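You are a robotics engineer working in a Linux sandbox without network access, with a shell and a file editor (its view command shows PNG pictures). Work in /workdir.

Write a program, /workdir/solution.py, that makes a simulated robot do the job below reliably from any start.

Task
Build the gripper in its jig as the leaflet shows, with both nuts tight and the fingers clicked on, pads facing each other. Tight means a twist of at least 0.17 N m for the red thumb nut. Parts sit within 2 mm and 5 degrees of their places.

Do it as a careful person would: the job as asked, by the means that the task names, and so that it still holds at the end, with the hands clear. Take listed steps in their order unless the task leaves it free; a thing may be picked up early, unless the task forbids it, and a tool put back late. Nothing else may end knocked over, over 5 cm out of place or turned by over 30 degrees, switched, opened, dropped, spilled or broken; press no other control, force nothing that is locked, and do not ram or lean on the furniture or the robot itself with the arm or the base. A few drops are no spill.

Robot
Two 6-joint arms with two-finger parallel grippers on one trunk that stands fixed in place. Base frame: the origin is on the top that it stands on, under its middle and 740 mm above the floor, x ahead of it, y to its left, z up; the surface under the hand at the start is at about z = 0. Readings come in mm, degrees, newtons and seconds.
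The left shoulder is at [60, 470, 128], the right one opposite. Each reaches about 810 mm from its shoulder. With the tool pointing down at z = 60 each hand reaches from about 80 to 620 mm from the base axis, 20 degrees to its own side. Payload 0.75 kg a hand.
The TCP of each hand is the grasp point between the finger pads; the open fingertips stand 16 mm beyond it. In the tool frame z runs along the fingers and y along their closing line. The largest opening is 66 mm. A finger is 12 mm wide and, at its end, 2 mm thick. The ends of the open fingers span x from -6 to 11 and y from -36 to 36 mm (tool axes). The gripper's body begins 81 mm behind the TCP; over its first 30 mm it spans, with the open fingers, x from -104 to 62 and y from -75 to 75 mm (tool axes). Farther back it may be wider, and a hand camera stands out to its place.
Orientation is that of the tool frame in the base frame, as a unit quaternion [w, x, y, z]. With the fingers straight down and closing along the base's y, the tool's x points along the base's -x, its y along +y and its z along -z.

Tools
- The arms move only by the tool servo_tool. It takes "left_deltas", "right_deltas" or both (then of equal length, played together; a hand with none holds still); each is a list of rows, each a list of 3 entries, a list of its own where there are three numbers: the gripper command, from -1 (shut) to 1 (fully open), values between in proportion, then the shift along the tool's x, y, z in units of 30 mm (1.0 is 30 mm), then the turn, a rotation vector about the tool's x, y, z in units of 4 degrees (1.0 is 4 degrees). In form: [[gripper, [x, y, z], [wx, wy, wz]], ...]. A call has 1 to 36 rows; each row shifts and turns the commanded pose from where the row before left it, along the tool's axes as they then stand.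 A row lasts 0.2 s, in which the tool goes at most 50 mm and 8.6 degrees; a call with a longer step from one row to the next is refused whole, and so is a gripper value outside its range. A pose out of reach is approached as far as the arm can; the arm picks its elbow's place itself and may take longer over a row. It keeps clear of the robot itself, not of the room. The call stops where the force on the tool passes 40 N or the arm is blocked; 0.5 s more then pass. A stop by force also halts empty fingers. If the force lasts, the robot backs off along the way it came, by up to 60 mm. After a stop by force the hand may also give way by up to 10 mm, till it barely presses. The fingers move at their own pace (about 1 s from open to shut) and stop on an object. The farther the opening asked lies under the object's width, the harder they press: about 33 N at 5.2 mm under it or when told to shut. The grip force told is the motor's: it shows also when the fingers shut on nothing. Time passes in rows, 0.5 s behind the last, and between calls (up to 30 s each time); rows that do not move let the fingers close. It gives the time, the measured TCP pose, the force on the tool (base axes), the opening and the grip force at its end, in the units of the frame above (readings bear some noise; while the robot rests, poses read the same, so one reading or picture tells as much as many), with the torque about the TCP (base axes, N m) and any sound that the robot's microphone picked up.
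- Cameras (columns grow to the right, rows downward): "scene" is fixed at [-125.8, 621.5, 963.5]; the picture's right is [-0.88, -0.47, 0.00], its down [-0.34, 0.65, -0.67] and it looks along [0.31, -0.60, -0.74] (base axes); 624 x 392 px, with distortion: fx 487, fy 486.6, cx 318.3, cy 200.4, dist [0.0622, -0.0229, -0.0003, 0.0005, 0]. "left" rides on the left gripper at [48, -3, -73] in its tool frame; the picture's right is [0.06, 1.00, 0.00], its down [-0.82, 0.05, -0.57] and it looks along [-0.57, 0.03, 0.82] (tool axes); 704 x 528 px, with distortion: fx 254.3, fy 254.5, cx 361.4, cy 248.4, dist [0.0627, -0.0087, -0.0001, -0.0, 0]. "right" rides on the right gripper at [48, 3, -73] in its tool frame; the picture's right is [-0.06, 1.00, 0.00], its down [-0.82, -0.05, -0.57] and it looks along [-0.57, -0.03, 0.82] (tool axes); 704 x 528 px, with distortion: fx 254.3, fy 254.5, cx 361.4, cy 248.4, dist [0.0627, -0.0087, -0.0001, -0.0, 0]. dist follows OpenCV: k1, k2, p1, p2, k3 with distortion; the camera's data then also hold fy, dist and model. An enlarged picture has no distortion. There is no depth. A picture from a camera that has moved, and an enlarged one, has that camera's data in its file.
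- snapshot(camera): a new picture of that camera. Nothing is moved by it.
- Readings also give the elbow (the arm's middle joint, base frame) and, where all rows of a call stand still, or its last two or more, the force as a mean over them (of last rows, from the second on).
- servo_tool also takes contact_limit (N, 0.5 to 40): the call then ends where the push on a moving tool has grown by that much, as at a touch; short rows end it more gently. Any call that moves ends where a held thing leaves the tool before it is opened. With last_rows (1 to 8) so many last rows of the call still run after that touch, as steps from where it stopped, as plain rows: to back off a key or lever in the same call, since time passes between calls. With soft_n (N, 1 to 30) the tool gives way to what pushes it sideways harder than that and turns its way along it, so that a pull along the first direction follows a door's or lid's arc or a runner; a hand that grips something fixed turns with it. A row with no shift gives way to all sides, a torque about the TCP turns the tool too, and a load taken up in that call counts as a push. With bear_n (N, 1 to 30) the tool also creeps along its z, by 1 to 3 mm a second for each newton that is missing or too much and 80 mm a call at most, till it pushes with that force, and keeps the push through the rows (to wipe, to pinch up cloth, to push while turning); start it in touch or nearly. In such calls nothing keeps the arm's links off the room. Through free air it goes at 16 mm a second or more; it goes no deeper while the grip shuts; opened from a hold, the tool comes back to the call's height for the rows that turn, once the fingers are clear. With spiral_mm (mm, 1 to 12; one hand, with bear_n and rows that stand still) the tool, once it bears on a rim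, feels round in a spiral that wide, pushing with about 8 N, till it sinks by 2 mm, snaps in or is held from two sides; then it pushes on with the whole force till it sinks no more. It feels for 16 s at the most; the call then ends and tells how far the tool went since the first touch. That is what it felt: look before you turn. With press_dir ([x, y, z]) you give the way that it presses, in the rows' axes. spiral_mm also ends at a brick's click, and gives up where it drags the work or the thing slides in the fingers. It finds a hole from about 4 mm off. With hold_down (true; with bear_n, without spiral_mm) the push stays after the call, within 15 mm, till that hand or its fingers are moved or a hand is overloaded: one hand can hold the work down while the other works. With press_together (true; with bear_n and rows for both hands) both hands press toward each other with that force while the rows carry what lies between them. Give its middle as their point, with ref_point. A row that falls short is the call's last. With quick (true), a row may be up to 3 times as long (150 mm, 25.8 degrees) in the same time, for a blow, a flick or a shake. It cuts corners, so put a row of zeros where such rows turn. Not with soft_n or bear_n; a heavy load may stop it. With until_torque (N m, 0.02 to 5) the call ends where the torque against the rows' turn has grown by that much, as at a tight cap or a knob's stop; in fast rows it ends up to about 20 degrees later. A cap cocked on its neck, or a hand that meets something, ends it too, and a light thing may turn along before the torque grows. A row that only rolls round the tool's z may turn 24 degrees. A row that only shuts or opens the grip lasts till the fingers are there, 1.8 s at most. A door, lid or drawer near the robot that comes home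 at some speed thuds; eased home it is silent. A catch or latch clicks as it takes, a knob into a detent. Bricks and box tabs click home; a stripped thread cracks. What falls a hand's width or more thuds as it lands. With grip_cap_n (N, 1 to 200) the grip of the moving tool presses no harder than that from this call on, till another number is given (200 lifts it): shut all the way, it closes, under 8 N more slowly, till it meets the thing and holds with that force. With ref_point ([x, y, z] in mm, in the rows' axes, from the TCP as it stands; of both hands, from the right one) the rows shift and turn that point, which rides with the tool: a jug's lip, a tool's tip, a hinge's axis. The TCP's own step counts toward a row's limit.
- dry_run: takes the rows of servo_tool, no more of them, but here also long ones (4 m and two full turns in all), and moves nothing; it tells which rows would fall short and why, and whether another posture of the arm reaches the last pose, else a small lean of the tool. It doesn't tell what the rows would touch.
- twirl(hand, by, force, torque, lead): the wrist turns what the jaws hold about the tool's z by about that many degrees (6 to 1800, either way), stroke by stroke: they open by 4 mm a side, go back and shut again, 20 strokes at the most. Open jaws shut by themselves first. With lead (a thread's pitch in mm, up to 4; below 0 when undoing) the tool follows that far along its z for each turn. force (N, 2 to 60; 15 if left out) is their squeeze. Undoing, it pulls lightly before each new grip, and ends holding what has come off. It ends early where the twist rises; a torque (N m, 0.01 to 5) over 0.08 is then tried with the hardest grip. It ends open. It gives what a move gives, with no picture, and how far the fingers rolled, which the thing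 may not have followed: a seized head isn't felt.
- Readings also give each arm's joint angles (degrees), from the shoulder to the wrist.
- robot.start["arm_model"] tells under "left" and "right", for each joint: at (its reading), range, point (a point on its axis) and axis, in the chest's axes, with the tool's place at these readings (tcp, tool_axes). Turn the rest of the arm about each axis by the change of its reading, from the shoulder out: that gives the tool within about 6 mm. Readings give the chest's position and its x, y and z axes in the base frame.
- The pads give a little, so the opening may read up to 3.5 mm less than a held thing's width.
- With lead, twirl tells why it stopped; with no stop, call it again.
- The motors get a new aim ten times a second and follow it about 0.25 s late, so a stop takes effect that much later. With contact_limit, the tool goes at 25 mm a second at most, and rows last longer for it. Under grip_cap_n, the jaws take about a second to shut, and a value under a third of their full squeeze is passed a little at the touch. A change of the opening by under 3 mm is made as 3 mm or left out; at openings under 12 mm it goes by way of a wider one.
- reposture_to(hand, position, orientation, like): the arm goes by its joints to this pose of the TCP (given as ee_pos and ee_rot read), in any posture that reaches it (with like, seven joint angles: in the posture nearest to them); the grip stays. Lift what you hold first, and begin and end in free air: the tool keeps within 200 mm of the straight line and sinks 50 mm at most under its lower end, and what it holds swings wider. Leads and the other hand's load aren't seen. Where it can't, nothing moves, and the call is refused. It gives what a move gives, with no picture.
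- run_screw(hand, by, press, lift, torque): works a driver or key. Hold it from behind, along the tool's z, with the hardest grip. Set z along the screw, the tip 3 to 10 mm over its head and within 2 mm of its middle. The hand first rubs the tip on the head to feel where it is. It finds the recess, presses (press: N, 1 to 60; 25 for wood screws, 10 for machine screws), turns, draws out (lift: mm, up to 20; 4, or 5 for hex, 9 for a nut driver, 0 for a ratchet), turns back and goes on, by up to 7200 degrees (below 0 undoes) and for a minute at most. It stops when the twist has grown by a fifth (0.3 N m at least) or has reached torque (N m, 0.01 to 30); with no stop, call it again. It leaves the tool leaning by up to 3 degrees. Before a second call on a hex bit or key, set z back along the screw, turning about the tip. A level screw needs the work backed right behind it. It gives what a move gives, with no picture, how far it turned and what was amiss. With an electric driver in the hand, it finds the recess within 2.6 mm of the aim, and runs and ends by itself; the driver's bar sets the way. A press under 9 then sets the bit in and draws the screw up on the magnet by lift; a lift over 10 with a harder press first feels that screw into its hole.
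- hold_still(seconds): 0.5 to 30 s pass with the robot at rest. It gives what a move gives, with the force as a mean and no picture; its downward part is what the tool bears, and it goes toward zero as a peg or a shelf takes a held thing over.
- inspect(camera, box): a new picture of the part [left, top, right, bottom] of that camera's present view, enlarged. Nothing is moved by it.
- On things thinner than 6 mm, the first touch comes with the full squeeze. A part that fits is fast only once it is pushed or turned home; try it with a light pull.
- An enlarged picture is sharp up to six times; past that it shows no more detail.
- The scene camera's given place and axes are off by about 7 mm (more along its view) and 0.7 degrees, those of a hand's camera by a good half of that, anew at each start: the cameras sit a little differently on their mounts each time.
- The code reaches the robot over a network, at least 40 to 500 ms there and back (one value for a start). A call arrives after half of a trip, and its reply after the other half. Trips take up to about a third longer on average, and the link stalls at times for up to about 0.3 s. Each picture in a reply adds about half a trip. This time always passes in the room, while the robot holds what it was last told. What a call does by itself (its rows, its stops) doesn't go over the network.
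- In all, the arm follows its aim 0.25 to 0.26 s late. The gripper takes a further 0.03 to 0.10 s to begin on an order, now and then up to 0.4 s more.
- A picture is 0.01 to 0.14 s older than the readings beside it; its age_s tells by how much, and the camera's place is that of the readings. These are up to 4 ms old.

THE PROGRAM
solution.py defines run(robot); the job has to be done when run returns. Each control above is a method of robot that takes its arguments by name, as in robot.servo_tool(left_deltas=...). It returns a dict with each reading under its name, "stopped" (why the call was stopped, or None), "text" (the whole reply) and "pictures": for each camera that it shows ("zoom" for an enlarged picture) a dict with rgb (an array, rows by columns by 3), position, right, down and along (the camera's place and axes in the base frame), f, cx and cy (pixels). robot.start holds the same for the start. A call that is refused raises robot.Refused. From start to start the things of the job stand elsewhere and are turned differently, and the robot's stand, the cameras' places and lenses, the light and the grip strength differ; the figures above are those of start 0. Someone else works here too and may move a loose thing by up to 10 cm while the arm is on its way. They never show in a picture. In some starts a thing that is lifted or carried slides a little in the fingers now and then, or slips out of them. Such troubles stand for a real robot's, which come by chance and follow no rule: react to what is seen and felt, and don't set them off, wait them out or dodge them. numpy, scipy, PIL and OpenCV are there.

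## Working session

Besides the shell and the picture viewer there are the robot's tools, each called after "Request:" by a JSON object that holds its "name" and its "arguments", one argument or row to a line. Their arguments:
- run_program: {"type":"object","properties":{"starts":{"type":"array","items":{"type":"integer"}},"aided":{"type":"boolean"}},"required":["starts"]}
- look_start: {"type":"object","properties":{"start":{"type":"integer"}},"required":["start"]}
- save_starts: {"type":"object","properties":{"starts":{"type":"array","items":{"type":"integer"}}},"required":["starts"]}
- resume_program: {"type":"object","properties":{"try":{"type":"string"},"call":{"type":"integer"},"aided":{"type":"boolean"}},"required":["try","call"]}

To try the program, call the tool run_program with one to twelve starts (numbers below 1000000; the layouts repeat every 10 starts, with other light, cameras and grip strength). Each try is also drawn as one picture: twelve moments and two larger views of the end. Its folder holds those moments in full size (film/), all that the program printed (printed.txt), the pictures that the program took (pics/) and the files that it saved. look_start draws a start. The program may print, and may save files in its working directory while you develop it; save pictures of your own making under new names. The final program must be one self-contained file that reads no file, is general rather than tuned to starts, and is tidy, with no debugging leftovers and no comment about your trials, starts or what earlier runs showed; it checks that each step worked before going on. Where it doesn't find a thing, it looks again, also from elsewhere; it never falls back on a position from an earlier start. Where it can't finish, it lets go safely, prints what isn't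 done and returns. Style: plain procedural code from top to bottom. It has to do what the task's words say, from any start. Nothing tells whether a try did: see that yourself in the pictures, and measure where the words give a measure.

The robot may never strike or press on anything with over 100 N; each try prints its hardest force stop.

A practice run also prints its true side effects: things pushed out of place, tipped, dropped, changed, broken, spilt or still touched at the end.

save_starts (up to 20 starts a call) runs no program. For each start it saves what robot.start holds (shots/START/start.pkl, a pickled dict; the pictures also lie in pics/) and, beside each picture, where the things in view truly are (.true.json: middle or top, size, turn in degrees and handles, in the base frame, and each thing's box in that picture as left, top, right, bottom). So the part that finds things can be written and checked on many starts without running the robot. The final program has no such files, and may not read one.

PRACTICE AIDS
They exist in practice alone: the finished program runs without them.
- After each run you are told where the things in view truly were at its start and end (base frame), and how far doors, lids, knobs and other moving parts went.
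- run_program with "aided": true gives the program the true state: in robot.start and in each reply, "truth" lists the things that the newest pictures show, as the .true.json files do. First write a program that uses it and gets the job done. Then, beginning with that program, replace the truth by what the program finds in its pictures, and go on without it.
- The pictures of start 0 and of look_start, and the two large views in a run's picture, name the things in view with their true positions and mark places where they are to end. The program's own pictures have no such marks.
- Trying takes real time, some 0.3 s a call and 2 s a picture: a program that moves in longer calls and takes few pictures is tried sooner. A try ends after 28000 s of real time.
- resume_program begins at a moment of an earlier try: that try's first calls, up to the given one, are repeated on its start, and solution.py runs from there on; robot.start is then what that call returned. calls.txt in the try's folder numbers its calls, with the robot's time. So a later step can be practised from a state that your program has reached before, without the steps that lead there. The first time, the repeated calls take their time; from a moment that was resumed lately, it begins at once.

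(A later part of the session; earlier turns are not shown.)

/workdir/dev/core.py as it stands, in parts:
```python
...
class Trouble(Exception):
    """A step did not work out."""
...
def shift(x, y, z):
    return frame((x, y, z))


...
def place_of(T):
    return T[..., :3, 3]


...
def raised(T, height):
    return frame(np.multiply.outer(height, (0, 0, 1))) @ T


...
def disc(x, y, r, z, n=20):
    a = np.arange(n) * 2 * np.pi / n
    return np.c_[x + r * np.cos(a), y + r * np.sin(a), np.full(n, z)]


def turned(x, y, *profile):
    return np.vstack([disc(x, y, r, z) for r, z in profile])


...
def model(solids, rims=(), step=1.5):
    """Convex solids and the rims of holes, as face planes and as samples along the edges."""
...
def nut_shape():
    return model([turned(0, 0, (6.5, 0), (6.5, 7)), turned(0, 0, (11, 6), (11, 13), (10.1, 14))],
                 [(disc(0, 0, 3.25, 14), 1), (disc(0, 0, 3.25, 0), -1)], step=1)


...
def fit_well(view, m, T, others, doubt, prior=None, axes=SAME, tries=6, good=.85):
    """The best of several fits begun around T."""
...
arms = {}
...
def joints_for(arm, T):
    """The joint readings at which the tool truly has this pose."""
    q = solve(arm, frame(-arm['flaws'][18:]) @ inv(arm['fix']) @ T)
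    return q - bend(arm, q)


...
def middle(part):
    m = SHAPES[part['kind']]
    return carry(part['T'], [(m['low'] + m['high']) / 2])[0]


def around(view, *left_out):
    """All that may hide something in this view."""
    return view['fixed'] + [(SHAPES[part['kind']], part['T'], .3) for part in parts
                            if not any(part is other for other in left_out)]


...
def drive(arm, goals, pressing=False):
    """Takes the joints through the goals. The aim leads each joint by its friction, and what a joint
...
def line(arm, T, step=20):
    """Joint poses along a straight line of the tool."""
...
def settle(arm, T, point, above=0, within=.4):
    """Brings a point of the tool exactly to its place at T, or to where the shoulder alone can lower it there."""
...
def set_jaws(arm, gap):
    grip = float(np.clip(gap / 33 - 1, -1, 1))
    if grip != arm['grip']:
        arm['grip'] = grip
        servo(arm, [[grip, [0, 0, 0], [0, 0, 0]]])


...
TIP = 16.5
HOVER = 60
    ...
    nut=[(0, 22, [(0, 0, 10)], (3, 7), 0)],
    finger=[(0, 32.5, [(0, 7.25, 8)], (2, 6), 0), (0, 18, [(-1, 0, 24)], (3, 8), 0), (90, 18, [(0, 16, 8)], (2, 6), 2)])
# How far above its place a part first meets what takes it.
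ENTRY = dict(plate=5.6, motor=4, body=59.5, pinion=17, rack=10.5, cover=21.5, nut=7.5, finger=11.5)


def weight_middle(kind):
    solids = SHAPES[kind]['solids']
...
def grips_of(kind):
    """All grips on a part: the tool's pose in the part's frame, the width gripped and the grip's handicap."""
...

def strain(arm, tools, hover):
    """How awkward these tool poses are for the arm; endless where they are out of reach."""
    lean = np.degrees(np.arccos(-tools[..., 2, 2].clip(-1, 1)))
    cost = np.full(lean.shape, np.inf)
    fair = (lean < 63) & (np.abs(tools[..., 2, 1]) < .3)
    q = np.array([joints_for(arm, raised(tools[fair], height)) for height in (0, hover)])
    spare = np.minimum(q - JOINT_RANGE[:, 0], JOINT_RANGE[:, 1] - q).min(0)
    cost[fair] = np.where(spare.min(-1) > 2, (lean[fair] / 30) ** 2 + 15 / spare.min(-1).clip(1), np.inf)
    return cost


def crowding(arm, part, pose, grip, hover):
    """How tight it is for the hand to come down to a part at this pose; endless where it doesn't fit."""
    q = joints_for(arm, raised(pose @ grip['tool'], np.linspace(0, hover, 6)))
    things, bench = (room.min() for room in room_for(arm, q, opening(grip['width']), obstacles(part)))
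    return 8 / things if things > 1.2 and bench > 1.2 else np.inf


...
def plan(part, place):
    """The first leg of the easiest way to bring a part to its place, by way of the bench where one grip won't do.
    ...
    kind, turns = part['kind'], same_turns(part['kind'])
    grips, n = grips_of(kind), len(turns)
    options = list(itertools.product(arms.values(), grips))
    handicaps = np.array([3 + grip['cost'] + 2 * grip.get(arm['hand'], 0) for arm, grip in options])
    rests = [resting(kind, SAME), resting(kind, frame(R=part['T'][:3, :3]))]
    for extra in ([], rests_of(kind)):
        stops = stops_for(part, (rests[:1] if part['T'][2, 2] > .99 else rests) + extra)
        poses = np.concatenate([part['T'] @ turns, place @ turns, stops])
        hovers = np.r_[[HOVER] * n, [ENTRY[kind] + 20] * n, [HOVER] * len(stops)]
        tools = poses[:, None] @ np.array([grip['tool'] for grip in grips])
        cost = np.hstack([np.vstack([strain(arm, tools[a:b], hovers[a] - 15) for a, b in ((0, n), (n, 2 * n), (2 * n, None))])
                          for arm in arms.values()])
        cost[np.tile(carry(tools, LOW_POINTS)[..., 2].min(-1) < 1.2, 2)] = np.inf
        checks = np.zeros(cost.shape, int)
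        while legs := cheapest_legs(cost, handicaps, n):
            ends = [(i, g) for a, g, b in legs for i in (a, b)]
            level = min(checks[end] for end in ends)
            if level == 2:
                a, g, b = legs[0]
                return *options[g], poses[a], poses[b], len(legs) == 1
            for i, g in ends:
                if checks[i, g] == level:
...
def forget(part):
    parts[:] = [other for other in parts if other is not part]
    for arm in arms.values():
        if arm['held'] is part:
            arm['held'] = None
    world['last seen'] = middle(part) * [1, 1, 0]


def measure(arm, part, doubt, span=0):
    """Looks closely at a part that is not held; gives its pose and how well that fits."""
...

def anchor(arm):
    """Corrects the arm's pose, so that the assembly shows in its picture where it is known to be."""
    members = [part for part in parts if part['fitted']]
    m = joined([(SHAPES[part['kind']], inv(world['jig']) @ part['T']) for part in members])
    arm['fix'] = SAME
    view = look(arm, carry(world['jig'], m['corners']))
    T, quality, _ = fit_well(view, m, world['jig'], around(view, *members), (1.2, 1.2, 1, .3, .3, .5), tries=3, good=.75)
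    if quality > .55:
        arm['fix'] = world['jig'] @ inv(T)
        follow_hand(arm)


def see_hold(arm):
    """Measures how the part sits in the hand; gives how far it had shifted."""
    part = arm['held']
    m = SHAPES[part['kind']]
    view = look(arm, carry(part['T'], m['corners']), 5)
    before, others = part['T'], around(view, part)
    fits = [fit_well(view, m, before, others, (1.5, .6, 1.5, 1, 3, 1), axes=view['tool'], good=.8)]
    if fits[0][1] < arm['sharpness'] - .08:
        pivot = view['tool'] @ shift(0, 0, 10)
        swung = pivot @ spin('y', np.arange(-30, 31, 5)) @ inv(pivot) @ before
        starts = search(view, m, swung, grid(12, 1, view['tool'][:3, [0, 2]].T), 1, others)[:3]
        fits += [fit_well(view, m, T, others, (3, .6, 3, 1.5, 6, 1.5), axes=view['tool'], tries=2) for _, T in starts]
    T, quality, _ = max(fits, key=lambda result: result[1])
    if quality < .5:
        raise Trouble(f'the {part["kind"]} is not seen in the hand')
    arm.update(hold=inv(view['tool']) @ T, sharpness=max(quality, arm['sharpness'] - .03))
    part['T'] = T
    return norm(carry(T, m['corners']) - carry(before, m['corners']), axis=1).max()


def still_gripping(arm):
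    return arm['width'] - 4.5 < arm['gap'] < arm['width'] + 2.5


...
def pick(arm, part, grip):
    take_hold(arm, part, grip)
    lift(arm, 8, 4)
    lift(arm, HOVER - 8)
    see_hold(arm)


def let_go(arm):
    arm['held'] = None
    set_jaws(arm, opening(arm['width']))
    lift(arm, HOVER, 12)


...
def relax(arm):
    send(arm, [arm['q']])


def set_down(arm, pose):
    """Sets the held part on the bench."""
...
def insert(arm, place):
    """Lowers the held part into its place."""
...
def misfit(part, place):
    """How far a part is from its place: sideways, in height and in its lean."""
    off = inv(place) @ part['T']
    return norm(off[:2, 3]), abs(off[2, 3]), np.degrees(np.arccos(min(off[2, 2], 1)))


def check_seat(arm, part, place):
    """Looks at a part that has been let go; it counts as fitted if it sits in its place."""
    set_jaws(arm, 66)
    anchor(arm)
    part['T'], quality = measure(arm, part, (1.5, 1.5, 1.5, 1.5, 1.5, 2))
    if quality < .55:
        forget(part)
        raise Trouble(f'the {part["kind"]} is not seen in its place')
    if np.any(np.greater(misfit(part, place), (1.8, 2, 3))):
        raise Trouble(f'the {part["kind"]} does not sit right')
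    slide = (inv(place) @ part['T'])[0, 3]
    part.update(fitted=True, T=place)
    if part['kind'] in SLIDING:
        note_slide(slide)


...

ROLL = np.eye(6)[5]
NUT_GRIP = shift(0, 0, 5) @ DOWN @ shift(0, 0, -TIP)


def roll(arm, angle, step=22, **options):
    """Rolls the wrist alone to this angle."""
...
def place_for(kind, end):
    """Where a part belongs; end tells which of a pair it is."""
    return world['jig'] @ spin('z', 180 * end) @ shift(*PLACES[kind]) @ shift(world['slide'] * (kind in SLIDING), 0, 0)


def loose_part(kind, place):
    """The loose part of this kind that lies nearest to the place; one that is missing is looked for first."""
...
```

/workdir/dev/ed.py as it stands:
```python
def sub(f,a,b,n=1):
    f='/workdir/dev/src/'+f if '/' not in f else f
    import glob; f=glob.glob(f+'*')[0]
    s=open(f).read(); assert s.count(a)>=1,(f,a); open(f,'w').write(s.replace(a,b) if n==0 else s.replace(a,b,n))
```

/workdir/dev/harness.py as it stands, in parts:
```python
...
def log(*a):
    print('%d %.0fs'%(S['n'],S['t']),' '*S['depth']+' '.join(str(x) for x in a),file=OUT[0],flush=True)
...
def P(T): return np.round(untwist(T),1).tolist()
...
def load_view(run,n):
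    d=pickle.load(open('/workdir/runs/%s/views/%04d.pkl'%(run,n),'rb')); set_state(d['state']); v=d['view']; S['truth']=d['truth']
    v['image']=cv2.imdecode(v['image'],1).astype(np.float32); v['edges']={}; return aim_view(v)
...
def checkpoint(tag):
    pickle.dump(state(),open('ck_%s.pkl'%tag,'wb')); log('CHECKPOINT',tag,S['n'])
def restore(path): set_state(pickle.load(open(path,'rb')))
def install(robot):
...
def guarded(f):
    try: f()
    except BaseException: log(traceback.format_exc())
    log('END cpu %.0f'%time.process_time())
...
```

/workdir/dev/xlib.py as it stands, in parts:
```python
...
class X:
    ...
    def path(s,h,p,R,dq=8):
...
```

```bash
cd /workdir; cat dev/harness.py; cat dev/o.sh; cat solution.py; cat dev/build.py; cat dev/dv.py; ls dev; ls runs/029_start0
```

```text
"""dev only: logs what core does"""
import sys,os,time,pickle,traceback,functools
os.environ['OPENBLAS_NUM_THREADS']='1'
sys.path.insert(0,'/workdir/dev')
import numpy as np, cv2
cv2.setNumThreads(1)
import core
from core import *
from dv import draw, KIND
np.set_printoptions(precision=2,suppress=True,linewidth=200)
S=dict(n=0,t=0,depth=0,truth=None,pic=0,reply=None,verbose=1)
OUT=[None]
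def log(*a):
    print('%d %.0fs'%(S['n'],S['t']),' '*S['depth']+' '.join(str(x) for x in a),file=OUT[0],flush=True)
class Proxy:
    def __init__(s,r): s.r=r; s.start=r.start; s.Refused=r.Refused
    def __getattr__(s,name):
        f=getattr(s.r,name)
        def g(*a,**k):
            S['n']+=1
            r=f(*a,**k); S['t']=r.get('time_s',S['t'])
            if r.get('truth') and 'pictures' in r and r['pictures']: S['truth']=r['truth']
            if name not in('dry_run','inspect','snapshot'):
                S['reply']=r
                extra=[l for l in r['text'].split('\n') if l.strip() and not l.startswith(('left_','right_','chest','time_s','left joints allow','right joints allow'))]
                if extra or r['stopped']: log('   !',name,r['stopped'] and r['stopped'][:110],[e[:150] for e in extra if e!=r['stopped']])
            elif name=='dry_run' and 'every row is in reach' not in r['text']: log('   dry:',r['text'][:200].replace('\n',' '))
            return r
        return g
def P(T): return np.round(untwist(T),1).tolist()
def rel(T): return np.round(untwist(inv(world['jig'])@T),2).tolist()
def truth_of(part):
    c=middle(part); L=[t for t in S['truth'] or [] if KIND.get(t['name'])==part['kind']]
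    if not L: return ''
    t=min(L,key=lambda t:norm(c-t['centre'])); return 'est-truth %s yaw %s tilt %s'%((c-t['centre']).round(1),t['yaw'],t['tilt'])
def wrap(name,before=None,after=None):
    f=getattr(core,name)
    @functools.wraps(f)
    def g(*a,**k):
        if before: log(name,before(*a,**k))
        S['depth']+=1; t=time.process_time()
        try: r=f(*a,**k)
        except Trouble as e:
            if before or after: log(name,'TROUBLE',e)
            raise
        finally: S['depth']-=1
        if after:
            x=after(r,*a,**k)
            if x is not None: log(name,'->',x,('cpu %.0f'%(time.process_time()-t) if time.process_time()-t>3 else ''))
        return r
    setattr(core,name,g)
def overlay(view,m,T,others,q,tag=''):
    os.makedirs('fits',exist_ok=True); kind=([n for n,x in SHAPES.items() if x is m]+['x'])[0]
    im=draw(view,[(m,T)],others); cv2.putText(im,'%d %s %.2f'%(view['n'],kind,q),(5,20),0,.7,(0,0,255),2)
    cv2.imwrite('fits/%04d_%s%s.jpg'%(view['n'],kind,tag),im)
def save_fit(r,view,m,T,others,doubt,**k):
    if m is not SHAPES['jig']: overlay(view,m,r[0],others,r[1])
    S['lastfit']=(r[1],gap_between(k.get('prior',T) if k.get('prior') is not None else T,r[0]))
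def save_view(view,arm,*a):
    os.makedirs('views',exist_ok=True); view['n']=S['n']
    v={a:b for a,b in view.items() if a not in('edges','colours','above','fixed')}; v['image']=cv2.imencode('.png',view['image'].round().astype(np.uint8))[1]
    pickle.dump(dict(view=v,truth=S['truth'],state=state(False)),open('views/%04d.pkl'%S['n'],'wb'))
def load_view(run,n):
    d=pickle.load(open('/workdir/runs/%s/views/%04d.pkl'%(run,n),'rb')); set_state(d['state']); v=d['view']; S['truth']=d['truth']
    v['image']=cv2.imdecode(v['image'],1).astype(np.float32); v['edges']={}; return aim_view(v)
def state(full=True):
    slim=lambda p:{k:v for k,v in p.items() if k!='view'}
    A={h:dict(a,held=None if not a['held'] else [i for i,p in enumerate(parts) if p is a['held']][0]) for h,a in arms.items()}
    return dict(arms=A,world={k:v for k,v in world.items() if full or np.size(v)<100},parts=[slim(p) for p in parts],n=S['n'])
def set_state(d):
    parts[:]=d['parts']; world.update(d['world']); arms.update(d['arms']); S['n']=d['n']
    for a in arms.values(): a.setdefault('fix',SAME); a['held']=None if a['held'] is None else parts[a['held']]
def lf(): return 'q %.2f d %s'%(S['lastfit'][0],S['lastfit'][1].round(1).tolist())
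def force(arm): return np.round(S['reply'][arm['hand']+'_wrist_force']).tolist()
def checkpoint(tag):
    pickle.dump(state(),open('ck_%s.pkl'%tag,'wb')); log('CHECKPOINT',tag,S['n'])
def restore(path): set_state(pickle.load(open(path,'rb')))
def install(robot):
    OUT[0]=open('out.txt','w'); core.robot=Proxy(robot); core.print=lambda *a:log('PRINT',*a)
    wrap('fit_well',None,save_fit); wrap('look',None,save_view)
    if S['verbose']>1: wrap('calibrate',None,lambda r,V:'jig %s n %s rms %s'%(P(world['jig']),[sum('jig' in v and v['hand']==h for v in V) for h in arms],np.array([gap_between(world['jig'],v['T']@v['jig']) for v in V if 'jig' in v]).std(0)))
    wrap('calibrate_on_jig',None,lambda r,V:[a['flaws'][[0,1,2,3,4,5,12,13,14]].round(1).tolist() for a in arms.values()])
    wrap('confirm',lambda p:(p['kind'],middle(p).round().tolist(),round(p['score'],2)),lambda r,p:r and round(r['score'],2))
    wrap('seek',None,lambda r,*a:'%s %s %.2f %s'%(r['kind'],middle(r).round().tolist(),r['score'],truth_of(r)))
    wrap('plan',None,lambda r,p,pl:'%s %s grip %s w %.1f c %.1f lean %.0f/%.0f last %s to %s'%(p['kind'],r[0]['hand'],P(r[1]['tool']@shift(0,0,16.5)),r[1]['width'],r[1]['cost'],*[np.degrees(np.arccos(-(T@r[1]['tool'])[2,2].clip(-1,1))) for T in r[2:4]],r[4],P(r[3])))
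    wrap('measure',None,lambda r,a,p,*x,**k:lf()+' '+truth_of(dict(p,T=r[0]))+(' rel %s'%rel(r[0]) if p['fitted'] else ''))
    wrap('see_hold',None,lambda r,a:'%.2f '%r+lf()+' gap %.1f '%a['gap']+truth_of(a['held']))
    def s0(a,T,pt,above=0,within=.4): S['n0']=S['n']; return None
    f=core.settle
    def settle2(a,T,pt,above=0,within=.4):
        n=S['n']; f(a,T,pt,above,within); log('settle',S['n']-n,gap_between(T@frame(pt),tool_at(a)@frame(pt)).round(2).tolist())
    core.settle=settle2
    f2=core.drive
    def drive2(a,goals,pressing=False,*x,**k):
        r=f2(a,goals,pressing,*x,**k)
        if pressing: log('press: short by',gap_between(tool_at(a,goals[-1]),tool_at(a))[:3].round(1).tolist(),'F',force(a),'rel',rel(a['held']['T']) if a['held'] else '')
        return r
    core.drive=drive2
    wrap('stir',None,lambda r,a,p,rad:'%s F %s rel %s'%(rad,force(a),rel(a['held']['T'])))
    for n in ('pick','insert','set_down','recover'): wrap(n,lambda *a:'')
    wrap('free_roll',None,lambda r,*a:r[1]); wrap('tighten',None,lambda r,a,l:'%.2f q6 %.0f'%(r,a['q'][5]-l))
    wrap('roll',None,lambda r,a,ang,step=22,**k:None if not k and abs(step-22)<1 and a['grip']>-1 else 'q6 %.0f T %.2f gap %.1f tip %s'%(a['q'][5],r[a['hand']+'_torque'][2],a['gap'],rel(tool_at(a)@shift(0,0,16.5))[:3]))
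    wrap('anchor',None,lambda r,a:'q %.2f fix %s'%(S['lastfit'][0],untwist(inv(world['jig']@shift(0,0,60))@a['fix']@world['jig']@shift(0,0,60)).round(1).tolist()))
    wrap('misfit',None,lambda r,p,pl:'%s %s off %s %s'%(p['kind'],np.round(r,1).tolist(),untwist(inv(pl)@p['T']).round(1).tolist(),truth_of(p)))
def guarded(f):
    try: f()
    except BaseException: log(traceback.format_exc())
    log('END cpu %.0f'%time.process_time())
def rewind(run,n,ck):
    """state at picture n of a run, big arrays from a checkpoint"""
    restore(ck); set_state(pickle.load(open('/workdir/runs/%s/views/%04d.pkl'%(run,n),'rb'))['state'])
#!/bin/bash
# o.sh RUN [from-line] [width] [max lines] : shows a run's log, without repeats
tail -n +${2:-1} /workdir/runs/$1/out.txt | grep -v "settle\|see_hold -> 0" | cut -c1-${3:-170} | awk '{k=$0; sub(/^[0-9]+ [0-9]+s +/,"",k); k=substr(k,1,44); if (c[k]++<3) print}' | head -${4:-70}
import sys; sys.path.insert(0,'/workdir/dev')
from harness import *
def main():
    restore('/workdir/runs/020_start0/ck_6.pkl')
    for i,(kind,end) in list(enumerate(STEPS))[7:9]:
        core.fit_part(kind,end); checkpoint(str(i))
    place=place_for('finger',0)
    for i in range(4):
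        part=loose_part('finger',place)
        arm,grip,part['T'],target,last=core.plan(part,place)
        core.pick(arm,part,grip)
        if last: break
        core.set_down(arm,target)
    checkpoint('picked')
    core.insert(arm,target); checkpoint('in')
def run(robot):
    install(robot); guarded(main)
import glob
open('/workdir/dev/core.py','w').write(''.join(open(f).read() for f in sorted(glob.glob('/workdir/dev/src/*.py'))).rstrip()+'\n')
import sys,pickle,time,glob,types
sys.path.insert(0,'/workdir/dev')
import core
from core import *
from tile import tile
np.set_printoptions(precision=2,suppress=True,linewidth=200)
def draw(view,items,others=(),k=1):
    im=cv2.resize(np.clip(view['image'],0,255).astype(np.uint8)[:,:,::-1],None,fx=k,fy=k,interpolation=cv2.INTER_CUBIC)
    for j,(m,T) in enumerate(items):
        oth=[(a,b,-.06) for l,(a,b) in enumerate(items) if l!=j]+list(others)
        i=outline(view,m,T,oth)
        for u in pixel(view,carry(inv(view['T'])@T,m['P'][i])): cv2.circle(im,tuple(np.round(((u+.5)*k-.5)*16).astype(int)),12,[(0,255,0),(255,0,255),(0,255,255),(255,255,0)][j%4],-1,cv2.LINE_AA,4)
    return im
def boot(s):
    core.robot=types.SimpleNamespace(start=pickle.load(open(f'/workdir/shots/{s}/start.pkl','rb')))
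    for h in SIDES: arms[h]=new_arm(h)
KIND={'mounting plate':'plate','gripper motor':'motor','gripper body':'body','brass pinion':'pinion','slotted cover':'cover','toothed rack':'rack','red thumb nut':'nut','gripper finger':'finger'}
def truths(s):
    """true poses at the start of a layout"""
    out={}
    for l in pickle.load(open(f'/workdir/runs/010_start{s}/log.pkl','rb')):
        t=l['truth']; t=t['things'] if isinstance(t,dict) else t
        for th in t or []:
            if th['name'] in KIND: out[(th['name'],round(th['centre'][0]/15),round(th['centre'][1]/15))]=th
    return [(KIND[th['name']],th) for th in out.values()]
__pycache__
big.pkl
build.py
c1.py
c2.py
c3.py
c4.py
c5.py
c6.py
c7.py
cal0.pkl
cal1.pkl
cal2.pkl
cal3.pkl
cal4.pkl
cal5.pkl
cal7.pkl
cal8.pkl
cal9.pkl
core.py
dv.py
e1.py
e2.py
e3.py
e4.py
e5.py
e6.py
e7.py
e8.py
e9.py
ed.py
harness.py
jig0.pkl
jig1.pkl
jig2.pkl
jig3.pkl
jig4.pkl
jig5.pkl
jig7.pkl
jig8.pkl
jig9.pkl
o.sh
o1
o2
pfit.py
shapes.py
sheet.py
smalla.pkl
smallb.pkl
src
t1.py
t2.py
t3.py
t4.py
t5.py
t6.py
t7.py
t8.py
t9.py
tile.py
vis.py
xlib.py
calls.txt
ck_7.pkl
ck_8.pkl
film
film.png
fits
out.txt
pics
printed.txt
solution.py
views
```

```bash
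cd /workdir; tail -60 runs/029_start0/out.txt | cut -c1-220; tail -30 runs/029_start0/calls.txt | cut -c1-200
```

```text
948 1455s anchor -> q 0.71 fix [0.4, -0.6, -1.2, 0.4, 0.4, 0.4] 
951 1462s settle 1 [0.11, 0.11, -0.34, -1.23, 0.29, 0.06]
953 1464s     ! servo_tool stopped in row 3 (right hand): the torque grew by the amount asked; the commanded pose is now the measured one []
953 1464s roll -> q6 -144 T -0.25 gap 20.0 tip [-50.57, -2.94, 79.99] 
961 1475s settle 6 [-0.01, -0.26, 0.36, -1.49, 0.29, 0.22]
963 1477s  roll -> q6 -156 T 0.12 gap 20.7 tip [-53.17, -0.01, 79.86] 
964 1478s  roll -> q6 -151 T 0.12 gap 20.4 tip [-53.02, 0.04, 79.87] 
965 1479s  roll -> q6 -146 T 0.21 gap 20.4 tip [-52.73, -0.41, 79.85] 
966 1480s  roll -> q6 -142 T 0.38 gap 20.4 tip [-52.28, -0.65, 80.03] 
967 1480s tighten -> 0.38 q6 18 
971 1485s anchor -> q 0.70 fix [0.2, -0.9, -0.8, 0.6, 0.2, 0.3] 
972 1485s measure -> q 0.89 d [-0.1, 0.4, -0.1, -0.2, -0.2, -0.0] est-truth [0.9 0.2 1.4] yaw 178.0 tilt 0 
972 1485s misfit -> nut [0.4, 1.9, 1.5] off [-0.1, 0.4, 1.9, -1.2, -0.9, 3.9] est-truth [0.9 0.2 1.4] yaw 178.0 tilt 0 
972 1485s CHECKPOINT 8 972
975 1497s plan -> finger left grip [5.7, 7.2, 9.9, 105.8, 0.0, 145.6] w 32.5 c 0.6 lean 5/5 last False to [371.3, 311.3, 12.5, -69.7, 84.8, 55.1] 
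975 1497s pick 
978 1501s  measure -> q 0.96 d [-0.2, 0.1, -0.6, -0.1, 0.2, 0.2] est-truth [ 2.2  1.3 -0.5] yaw -131.0 tilt 103 
983 1507s  measure -> q 0.91 d [-0.2, 0.1, 0.4, -0.0, -0.3, 0.1] est-truth [ 2.   1.4 -0.2] yaw -131.0 tilt 103 
990 1518s  settle 7 [0.35, 1.37, -0.34, 0.53, 0.17, 0.11]
994 1522s  see_hold -> 1.10 q 0.90 d [-0.5, -0.2, 0.8, 0.6, 0.2, 0.6] gap 31.8 est-truth [ 2.1  2.  -0.7] yaw -131.0 tilt 103 
994 1522s set_down 
997 1528s  see_hold -> 0.67 q 0.92 d [0.1, 0.1, 0.1, -0.7, 0.3, 0.2] gap 31.8 est-truth [ 3.1 -1.8  1.4] yaw 72.0 tilt 104 
999 1532s  settle 1 [0.88, -1.68, 3.78, -0.46, -0.24, 0.14]
1000 1532s  see_hold -> 0.21 q 0.90 d [-0.0, 0.0, -0.0, 0.2, 0.4, -0.1] gap 31.8 est-truth [ 3.2 -1.1  1.9] yaw 77.0 tilt 103 
1001 1534s  press: short by [1.4, -0.7, 4.5] F [-7.0, 2.0, 17.0] rel [361.83, -192.27, 14.38, 9.92, 103.23, -7.32]
1004 1539s plan -> finger right grip [1.6, 0.0, 22.5, 0.0, 120.0, 0.0] w 18.0 c 0.9 lean 43/60 last False to [294.1, -360.1, 0.0, 0.0, 0.0, 120.0] 
1004 1539s pick 
1009 1549s  measure -> q 0.98 d [-0.2, 1.0, 0.2, 0.1, -0.2, -0.3] est-truth [-0.6  2.6  0.1] yaw 170.0 tilt 103 
1014 1555s  measure -> q 0.94 d [-0.2, -0.0, -0.2, -0.1, -0.1, -0.0] est-truth [-0.8  2.6 -0.1] yaw 170.0 tilt 103 
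1017 1559s     ! servo_tool stopped in row 3 (right hand): the force on the tool passed its limit at 40 N (the readings are from after the ['stops so far: 1, the hardest at 40 N']
1017 1559s  pick TROUBLE the arm was stopped: stopped in row 3 (right hand): the force on the tool passed its limit at 40 N (the readings are from after the stop); the commanded pose is now the measured one
1017 1559s Traceback (most recent call last):
  File "/workdir/dev/harness.py", line 106, in guarded
    try: f()
         ~^^
  File "solution.py", line 11, in main
    core.pick(arm,part,grip)
    ~~~~~~~~~^^^^^^^^^^^^^^^
  File "/workdir/dev/harness.py", line 42, in g
    try: r=f(*a,**k)
           ~^^^^^^^^
  File "/workdir/dev/core.py", line 1324, in pick
    take_hold(arm, part, grip)
    ~~~~~~~~~^^^^^^^^^^^^^^^^^
  File "/workdir/dev/core.py", line 1314, in take_hold
    settle(arm, T @ grip['tool'], (0, 0, TIP - 5), within=.6)
    ~~~~~~^^^^^^^^^^^^^^^^^^^^^^^^^^^^^^^^^^^^^^^^^^^^^^^^^^^
  File "/workdir/dev/harness.py", line 91, in settle2
    n=S['n']; f(a,T,pt,above,within); log('settle',S['n']-n,gap_between(T@frame(pt),tool_at(a)@frame(pt)).round(2).tolist())
              ~^^^^^^^^^^^^^^^^^^^^^
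  File "/workdir/dev/core.py", line 826, in settle
    drive(arm, [arm['q'] + steps[best]])
    ~~~~~^^^^^^^^^^^^^^^^^^^^^^^^^^^^^^^
  File "/workdir/dev/harness.py", line 95, in drive2
    r=f2(a,goals,pressing,*x,**k)
  File "/workdir/dev/core.py", line 783, in drive
    raise Trouble('the arm was stopped: ' + reply['stopped'])
core.Trouble: the arm was stopped: stopped in row 3 (right hand): the force on the tool passed its limit at 40 N (the readings are from after the stop); the commanded pose is now the measured one

1017 1559s END cpu 116
988 1514.6 s servo_tool
989 1516.0 s servo_tool
990 1517.6 s servo_tool
991 1518.6 s servo_tool
992 1520.5 s servo_tool
993 1522.3 s servo_tool
994 1522.4 s inspect
995 1522.8 s dry_run
996 1528.2 s servo_tool
997 1528.3 s inspect
998 1530.6 s servo_tool
999 1532.0 s servo_tool
1000 1532.1 s inspect
1001 1533.9 s servo_tool
1002 1534.7 s servo_tool
1003 1536.5 s servo_tool
1004 1539.0 s servo_tool
1005 1540.1 s dry_run
1006 1543.5 s servo_tool
1007 1543.7 s dry_run
1008 1549.1 s servo_tool
1009 1549.2 s inspect
1010 1550.8 s servo_tool
1011 1552.2 s servo_tool
1012 1553.0 s servo_tool
1013 1555.0 s servo_tool
1014 1555.1 s inspect
1015 1556.8 s servo_tool
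1016 1558.2 s servo_tool
1017 1559.4 s servo_tool
```

```bash
cd /workdir; ls runs/029_start0/fits | tail -12; ls runs/029_start0/film; ls v | tail -30; ls start0/pics; cat dev/tile.py
```

```text
0941_x.jpg
0942_nut.jpg
0948_x.jpg
0971_x.jpg
0972_nut.jpg
0978_finger.jpg
0983_finger.jpg
0994_finger.jpg
0997_finger.jpg
1000_finger.jpg
1009_finger.jpg
1014_finger.jpg
00_678s.png
01_715s.png
02_794s.png
03_837s.png
04_929s.png
05_979s.png
06_1086s.png
07_1149s.png
08_1274s.png
09_1342s.png
10_1488s.png
11_1559s.png
a.png
b.png
000_left.json
000_left.png
000_right.json
000_right.png
000_scene.json
000_scene.png
import sys,cv2,numpy as np
def tile(files,out,cols=2,scale=1.0):
    ims=[cv2.imread(f) if isinstance(f,str) else f for f in files]
    ims=[cv2.resize(i,None,fx=scale,fy=scale,interpolation=cv2.INTER_AREA if scale<1 else cv2.INTER_CUBIC) for i in ims]
    h=max(i.shape[0] for i in ims); w=max(i.shape[1] for i in ims)
    rows=(len(ims)+cols-1)//cols
    o=np.zeros((rows*h,cols*w,3),np.uint8)
    for k,i in enumerate(ims):
        o[k//cols*h:k//cols*h+i.shape[0],k%cols*w:k%cols*w+i.shape[1]]=i
    cv2.imwrite(out,o)
if __name__=='__main__':
    tile(sys.argv[4:],sys.argv[1],int(sys.argv[2]),float(sys.argv[3]))
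```

View /workdir/runs/029_start0/film.png

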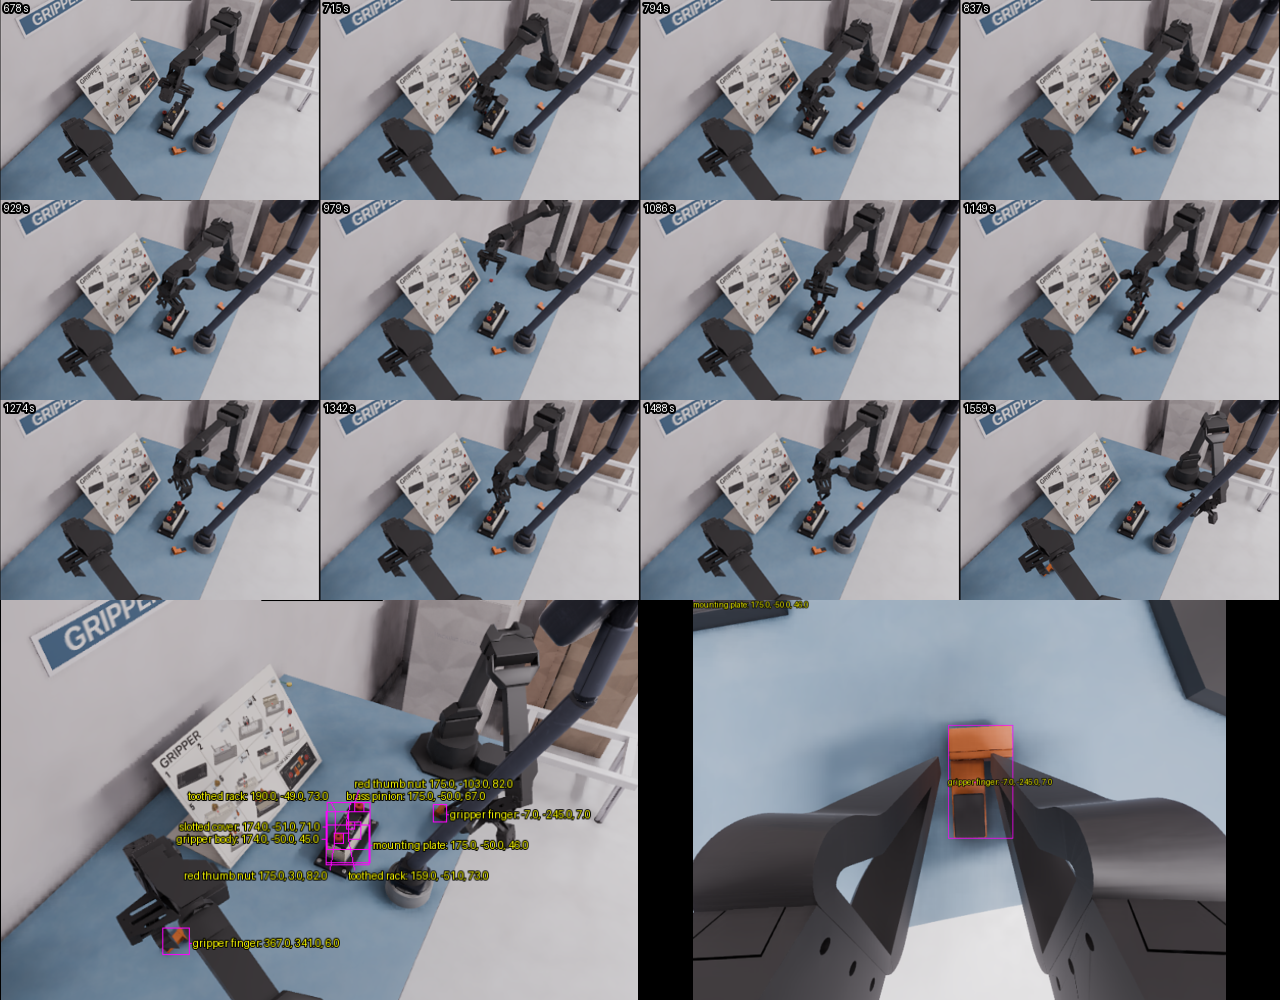

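```bash
cd /workdir; grep -n "misfit\|tighten\|PRINT" runs/029_start0/out.txt | cut -c1-170; cd runs/029_start0/fits; python /workdir/dev/tile.py /workdir/v/a.png 3 0.6 $(ls *_nut.jpg | tail -6)
```

```text
45:545 880s tighten -> 0.31 q6 59 
48:550 885s misfit -> nut [1.4, 4.0, 2.6] off [-0.5, -1.3, 4.0, 1.3, 2.2, 8.6] est-truth [ 2.8 -0.2  3.4] yaw -155.0 tilt 0 
49:550 885s PRINT Trying again: the nut does not sit right
62:574 916s tighten -> 0.36 q6 23 
65:579 921s misfit -> nut [0.7, 2.6, 2.3] off [0.3, -0.7, 2.6, 1.3, 1.9, 8.5] est-truth [2.2 0.5 2.1] yaw -153.0 tilt 0 
66:579 921s PRINT Trying again: the nut does not sit right
79:607 957s tighten -> 0.33 q6 23 
82:612 961s misfit -> nut [0.6, 1.9, 1.8] off [0.1, -0.5, 1.9, 1.1, 1.5, 8.4] est-truth [2.  0.3 1.4] yaw -153.0 tilt 0 
122:709 1164s tighten -> 0.33 q6 28 
125:714 1169s misfit -> nut [1.2, 3.6, 1.0] off [-0.1, 1.2, 3.6, -0.2, -1.0, 3.7] est-truth [1.6 0.2 3.1] yaw -165.0 tilt 0 
126:714 1169s PRINT Trying again: the nut does not sit right
136:736 1198s tighten -> 0.36 q6 8 
139:741 1203s misfit -> nut [1.0, 3.1, 1.8] off [-0.4, 0.9, 3.1, -1.0, -1.5, 3.7] est-truth [1.4 0.6 2.6] yaw -172.0 tilt 0 
140:741 1203s PRINT Trying again: the nut does not sit right
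151:765 1235s tighten -> 0.40 q6 13 
154:770 1239s misfit -> nut [0.6, 2.2, 1.7] off [-0.2, 0.5, 2.2, -1.1, -1.3, 3.8] est-truth [1.  0.4 1.7] yaw -177.0 tilt 0 
155:770 1239s PRINT Trying again: the nut does not sit right
166:791 1266s tighten -> 0.36 q6 12 
169:796 1271s misfit -> nut [0.6, 2.5, 1.8] off [-0.1, 0.6, 2.5, -1.2, -1.2, 3.9] est-truth [1.1 0.3 2. ] yaw -178.0 tilt 0 
170:796 1271s PRINT Trying again: the nut does not sit right
181:820 1302s tighten -> 0.33 q6 13 
184:825 1307s misfit -> nut [0.7, 2.7, 1.9] off [-0.2, 0.7, 2.7, -1.4, -1.3, 3.9] est-truth [1.2 0.4 2.2] yaw -179.0 tilt 0 
185:825 1307s PRINT Trying again: the nut does not sit right
196:851 1341s tighten -> 0.36 q6 13 
199:856 1346s misfit -> nut [0.6, 2.7, 1.9] off [-0.2, 0.6, 2.7, -1.4, -1.3, 3.9] est-truth [1.1 0.4 2.2] yaw -180.0 tilt 0 
200:856 1346s PRINT Trying again: the nut does not sit right
211:879 1375s tighten -> 0.33 q6 13 
214:884 1380s misfit -> nut [0.6, 2.5, 1.9] off [-0.1, 0.6, 2.5, -1.4, -1.3, 3.8] est-truth [1.2 0.3 2. ] yaw -180.0 tilt 0 
215:884 1380s PRINT Trying again: the nut does not sit right
227:904 1405s tighten -> 0.35 q6 17 
230:909 1410s misfit -> nut [0.8, 2.5, 2.0] off [-0.1, 0.7, 2.5, -1.3, -1.4, 3.8] est-truth [1.3 0.3 2. ] yaw 179.0 tilt 0 
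231:909 1410s PRINT Trying again: the nut does not sit right
251:937 1442s tighten -> 0.30 q6 59 
254:942 1446s misfit -> nut [0.6, 2.0, 1.5] off [0.4, 0.5, 2.0, -1.4, -0.7, 3.9] est-truth [ 1.  -0.3  1.5] yaw 179.0 tilt 0 
255:942 1446s PRINT Trying again: the nut does not sit right
267:967 1480s tighten -> 0.38 q6 18 
270:972 1485s misfit -> nut [0.4, 1.9, 1.5] off [-0.1, 0.4, 1.9, -1.2, -0.9, 3.9] est-truth [0.9 0.2 1.4] yaw 178.0 tilt 0 
```

View /workdir/v/a.png

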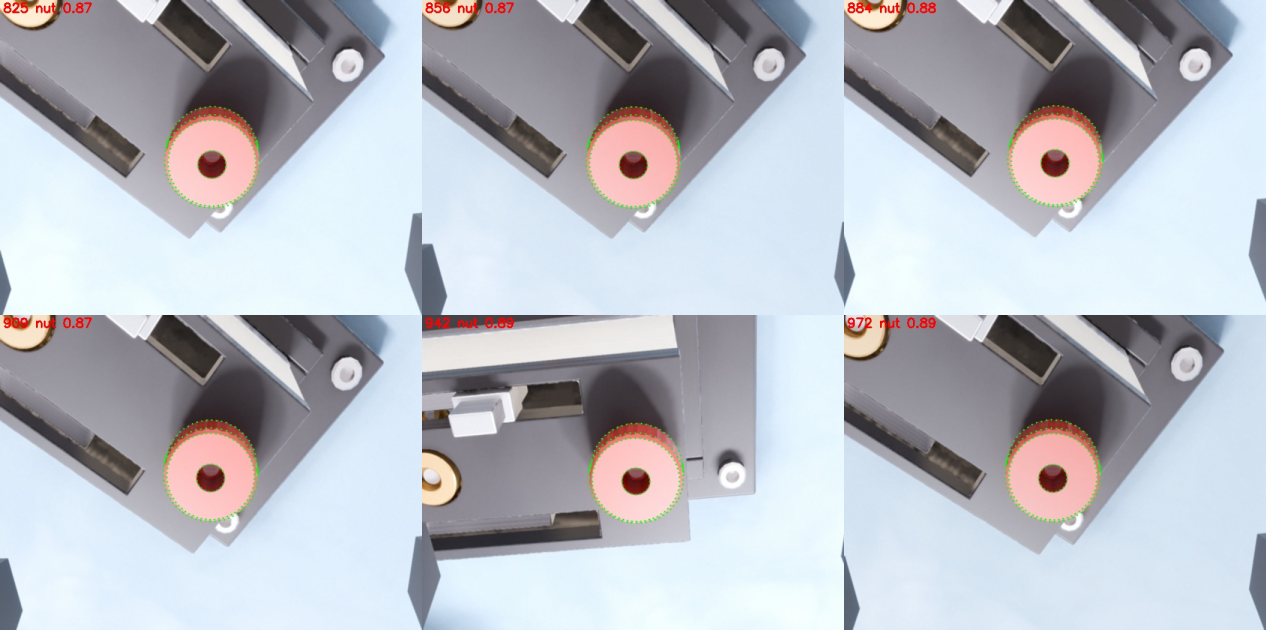

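```bash
cd /workdir/dev; cat > t10.py <<'EOF'
from harness import *
boot=None
restore('/workdir/runs/029_start0/ck_8.pkl')
def nut(r,r2,hole): return model([turned(0, 0, (6.5, 0), (6.5, 7)), turned(0, 0, (r, 6), (r, 13), (r2, 14))],
                 [(disc(0, 0, hole, 14), 1), (disc(0, 0, hole, 0), -1)], step=1)
for r,r2,h in ((11,10.1,3.25),(11.15,10.3,3.3),(11.25,10.4,3.3),(11.15,10.5,3.3)):
    m=nut(r,r2,h); out=[]
    for n,end in ((550,0),(579,0),(612,0),(714,1),(741,1),(825,1),(942,1),(972,1)):
        v=load_view('029_start0',n); place=place_for('nut',end)
        p=min([p for p in parts if p['kind']=='nut'],key=lambda p:norm(middle(p)-place_of(place)))
        T,q,_=fit_well(v,m,place,around(v,p),(1,1,3,1,1,2))
        out.append('%.1f/%.2f'%((inv(place)@T)[2,3],q))
    print(r,r2,h,out)
EOF
OPENBLAS_NUM_THREADS=1 python t10.py
```

```text
11 10.1 3.25 ['0.6/0.89', '1.8/0.89', '1.7/0.88', '2.1/0.87', '1.8/0.86', '1.5/0.86', '1.1/0.88', '1.7/0.87']
11.15 10.3 3.3 ['-0.8/0.91', '0.0/0.91', '-0.1/0.90', '0.4/0.89', '0.4/0.89', '0.1/0.91', '-0.1/0.91', '0.4/0.91']
11.25 10.4 3.3 ['-1.8/0.91', '-1.1/0.90', '-1.2/0.90', '-0.7/0.89', '-0.5/0.89', '-1.0/0.91', '-1.1/0.91', '-0.6/0.91']
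11.15 10.5 3.3 ['-1.5/0.96', '-1.2/0.94', '-1.3/0.94', '-0.8/0.93', '-0.5/0.94', '-0.5/0.95', '-1.1/0.96', '-0.5/0.95']
```

```bash
cd /workdir/dev; cat > e10.py <<'EOF'
from ed import sub
sub('b_', "turned(0, 0, (11, 6), (11, 13), (10.1, 14))],\n                 [(disc(0, 0, 3.25, 14), 1), (disc(0, 0, 3.25, 0), -1)]",
 "turned(0, 0, (11.05, 6), (11.05, 13), (10.45, 14))],\n                 [(disc(0, 0, 3.3, 14), 1), (disc(0, 0, 3.3, 0), -1)]")
sub('h_', "finger=[(0, 32.5, [(0, 7.25, 8)], (2, 6), 0), (0, 18, [(-1, 0, 24)], (3, 8), 0), (90, 18, [(0, 16, 8)], (2, 6), 2)])",
 "finger=[(0, 18, [(0, 0, 27), (-2, 0, 33)], (0, 3, 7), 0), (0, 32.5, [(0, 7.25, 8)], (-2, 2, 6), 1),\n            (90, 18, [(0, 16, 8)], (2, 6), 2)])")
sub('h_', "ENTRY = dict(plate=5.6, motor=4, body=59.5, pinion=17, rack=10.5, cover=21.5, nut=7.5, finger=11.5)\n",
 "ENTRY = dict(plate=5.6, motor=4, body=59.5, pinion=17, rack=10.5, cover=21.5, nut=7.5, finger=11.5)\n# How far the hand may lean at the place, where it has to turn or to press there.\nMOST_LEAN = dict(nut=5, finger=26)\n")
sub('h_', """def strain(arm, tools, hover):
    \"\"\"How awkward these tool poses are for the arm; endless where they are out of reach.\"\"\"
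    lean = np.degrees(np.arccos(-tools[..., 2, 2].clip(-1, 1)))
    cost = np.full(lean.shape, np.inf)
    fair = (lean < 63) & (np.abs(tools[..., 2, 1]) < .3)""", """def strain(arm, tools, hover, most_lean=63):
    \"\"\"How awkward these tool poses are for the arm; endless where they are out of reach.\"\"\"
    lean = np.degrees(np.arccos(-tools[..., 2, 2].clip(-1, 1)))
    cost = np.full(lean.shape, np.inf)
    fair = (lean < most_lean) & (np.abs(tools[..., 2, 1]) < .3)""")
sub('h_', "np.linspace(0, hover, 6)))\n    things, bench", "hover * np.linspace(0, 1, 10) ** 2))\n    things, bench")
sub('h_', """        hovers = np.r_[[HOVER] * n, [ENTRY[kind] + 20] * n, [HOVER] * len(stops)]
        tools = poses[:, None] @ np.array([grip['tool'] for grip in grips])
        cost = np.hstack([np.vstack([strain(arm, tools[a:b], hovers[a] - 15) for a, b in ((0, n), (n, 2 * n), (2 * n, None))])
                          for arm in arms.values()])
""", """        hovers = np.r_[[HOVER] * n, [ENTRY[kind] + 20] * n, [HOVER] * len(stops)]
        tools = poses[:, None] @ np.array([grip['tool'] for grip in grips])
        cost = np.hstack([np.vstack([strain(arm, tools[:n], HOVER - 15),
                                     strain(arm, tools[n:2 * n], ENTRY[kind] + 5, MOST_LEAN.get(kind, 63)),
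                                     strain(arm, tools[2 * n:], HOVER - 15)]) for arm in arms.values()])
""")
sub('j_nuts', """    anchor(arm)
    set_jaws(arm, 31)
    drive(arm, line(arm, raised(tool, 8), 12))
    low, snug, arm['width'] = joints_for(arm, tool)[5], 0, 22
    for _ in range(3000 // stroke + 5):
        settle(arm, tool, (0, 0, TIP), within=.8)
        set_jaws(arm, 0)
        if not still_gripping(arm):
            break
        if snug and tighten(arm, low) > TIGHT:
            return let_go(arm)
        snug = snug + 1 if roll(arm, low + stroke, 16, until_torque=.1)['stopped'] else 0
        set_jaws(arm, 31)
        roll(arm, low)
    let_go(arm)
    raise Trouble('the nut does not come tight')


TIGHT = .23  # N m as read, which includes the wrist's own friction


def tighten(arm, low):
    \"\"\"Turns on in small steps; gives the greatest torque felt.\"\"\"
    peak = 0
    for angle in low + np.arange(5, 61, 5):
        peak = max(peak, roll(arm, angle)[arm['hand'] + '_torque'][2])
        if peak > .31:
            break
    relax(arm)
    return peak
""", """    check_start(arm, nut, place)
    set_jaws(arm, 31)
    drive(arm, line(arm, raised(tool, 8), 12))
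    low, snug, tight, arm['width'] = joints_for(arm, tool)[5], False, 0, 22
    for _ in range(3000 // stroke + 6):
        settle(arm, tool, (0, 0, TIP), within=.8)
        set_jaws(arm, 0)
        if not still_gripping(arm):
            break
        tight = tight + 1 if snug and tighten(arm, low) > TIGHT else 0
        if tight == 2:
            nut['T'] = place
            return let_go(arm)
        if not tight:
            snug = bool(roll(arm, low + stroke, 16, until_torque=.1)['stopped'])
        set_jaws(arm, 31)
        roll(arm, low)
    let_go(arm)
    raise Trouble('the nut does not come tight')


def tighten(arm, low):
    \"\"\"Turns on in small steps; gives the greatest torque felt.\"\"\"
    peak = 0
    for angle in low + np.arange(6, 40, 3):
        peak = max(peak, roll(arm, angle)[arm['hand'] + '_torque'][2])
        if peak > TIGHT + .07:
            break
    relax(arm)
    return peak
""")
sub('j_nuts', "ROLL = np.eye(6)[5]\n", "ROLL = np.eye(6)[5]\nTIGHT = .23  # N m as read, which includes the wrist's own friction\n")
sub('j_handle', """def check_seat(arm, part, place):
    \"\"\"Looks at a part that has been let go; it counts as fitted if it sits in its place.\"\"\"
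    set_jaws(arm, 66)
    anchor(arm)
    part['T'], quality = measure(arm, part, (1.5, 1.5, 1.5, 1.5, 1.5, 2))
    if quality < .55:
        forget(part)
        raise Trouble(f'the {part["kind"]} is not seen in its place')
    if np.any(np.greater(misfit(part, place), (1.8, 2, 3))):
        raise Trouble(f'the {part["kind"]} does not sit right')
""", """def look_at_place(arm, part):
    \"\"\"Measures a part that has been let go on the assembly.\"\"\"
    set_jaws(arm, 66)
    anchor(arm)
    part['T'], quality = measure(arm, part, (1.5, 1.5, 1.5, 1.5, 1.5, 2))
    if quality < .55:
        forget(part)
        raise Trouble(f'the {part["kind"]} is not seen in its place')


def check_start(arm, part, place):
    \"\"\"Makes sure that a nut or finger which was left partly on is still on.\"\"\"
    look_at_place(arm, part)
    if np.any(np.greater(misfit(part, place), (3, 12, 8))):
        del part['started']
        raise Trouble(f'the {part["kind"]} has come off')


def check_seat(arm, part, place):
    \"\"\"Looks at a part that has been let go; it counts as fitted if it sits in its place.\"\"\"
    look_at_place(arm, part)
    if np.any(np.greater(misfit(part, place), (1.8, 3 if part['kind'] == 'nut' else 2, 3))):
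        raise Trouble(f'the {part["kind"]} does not sit right')
""")
EOF
python e10.py && python build.py && cat > ../solution.py <<'EOF'
import sys; sys.path.insert(0,'/workdir/dev')
from harness import *
def main():
    restore('/workdir/runs/029_start0/ck_8.pkl')
    for end in (0,1):
        place=place_for('finger',end)
        part=loose_part('finger',place)
        for i in range(4):
            arm,grip,part['T'],target,last=core.plan(part,place)
            core.pick(arm,part,grip)
            if last: break
            core.set_down(arm,target)
        checkpoint('picked%d'%end)
        core.insert(arm,target); checkpoint('in%d'%end)
        core.see_hold(arm)
        for d in (2,4,6,8,10,12):
            r=core.drive(arm, line(arm, raised(target @ inv(arm['hold']), -d), 4), True)
            log([k for k in r.keys() if 'left' not in k and 'right' not in k])
            core.see_hold(arm)
            if 'click' in r['text'] or r['stopped']: break
        core.relax(arm); core.let_go(arm); core.check_seat(arm,part,target); checkpoint('done%d'%end)
def run(robot):
    install(robot); guarded(main)
EOF
cat > t11.py <<'EOF'
from harness import *
restore('/workdir/runs/029_start0/ck_8.pkl')
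core.robot_allows=lambda *a:True
print(len(grips_of('finger')))
for p in parts:
  if p['kind']=='finger':
    t=time.time(); r=plan(p,place_for('finger',0)); print(r[0]['hand'],P(r[1]['tool']@shift(0,0,16.5)),r[1]['width'],[np.degrees(np.arccos(-(T@r[1]['tool'])[2,2].clip(-1,1))) for T in r[2:4]],r[4],P(r[3]),time.time()-t)
EOF
OPENBLAS_NUM_THREADS=1 python t11.py
```

```text
507
left [0.9, 0.0, 33.9, 105.8, 0.0, 145.6] 18 [np.float64(4.585732954936924), np.float64(4.585732954936924)] False [371.3, 311.3, 12.5, -69.7, 84.8, 55.1] 4.88542366027832
right [0.0, 0.0, 27.0, 0.0, 120.0, 0.0] 18 [np.float64(43.42746966003636), np.float64(60.00000000000001)] False [234.1, -280.1, 0.0, 0.0, 0.0, 120.0] 2.423522710800171
```

Request:
{"name": "resume_program", "arguments": {
  "try": "029_start0",
  "call": 972,
  "aided": true
}}

```text
start 0: the program ran to its end; ended at 1664 s after 112 calls; force stops 0; side effects: none; picture: runs/030_start0/film.png
truly, at the start (base frame, mm): mounting plate middle [264.0, 153.0, 36.0], turned 24.0 degrees; gripper motor middle [152.0, 218.0, 28.0], turned 4.0 degrees; gripper body middle [258.0, -181.0, 22.0], turned 180.0 degrees; brass pinion middle [104.0, -9.0, 10.0], turned -82.0 degrees; slotted cover middle [113.0, -267.0, 4.0], turned -120.0 degrees; toothed rack middle [20.0, 181.0, 16.0], turned -27.0 degrees; toothed rack middle [6.0, -165.0, 16.0], turned 57.0 degrees; red thumb nut middle [313.0, -299.0, 7.0], turned -98.0 degrees; gripper finger middle [-8.0, -246.0, 6.0], turned 170.0 degrees; red thumb nut middle [238.0, -75.0, 7.0], turned -178.0 degrees; gripper finger middle [85.0, 80.0, 6.0], turned -131.0 degrees; gripper leaflet middle [468.0, -69.0, 133.0], turned -92.0 degrees
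truly, at the end (base frame, mm): mounting plate middle [175.0, -50.0, 46.0], turned 90.0 degrees; gripper body middle [174.0, -50.0, 45.0], turned -90.0 degrees; brass pinion middle [175.0, -51.0, 67.0], turned 42.0 degrees; slotted cover middle [174.0, -51.0, 71.0], turned -90.0 degrees; toothed rack middle [190.0, -49.0, 73.0], turned 90.0 degrees; toothed rack middle [159.0, -53.0, 73.0], turned -90.0 degrees; red thumb nut middle [175.0, -103.0, 82.0], turned 178.0 degrees; gripper finger middle [-8.0, -246.0, 6.0], turned 170.0 degrees; red thumb nut middle [175.0, 3.0, 82.0], turned -153.0 degrees; gripper finger middle [167.0, -34.0, 107.0], turned -90.0 degrees; gripper leaflet middle [468.0, -69.0, 133.0], turned -92.0 degrees
```

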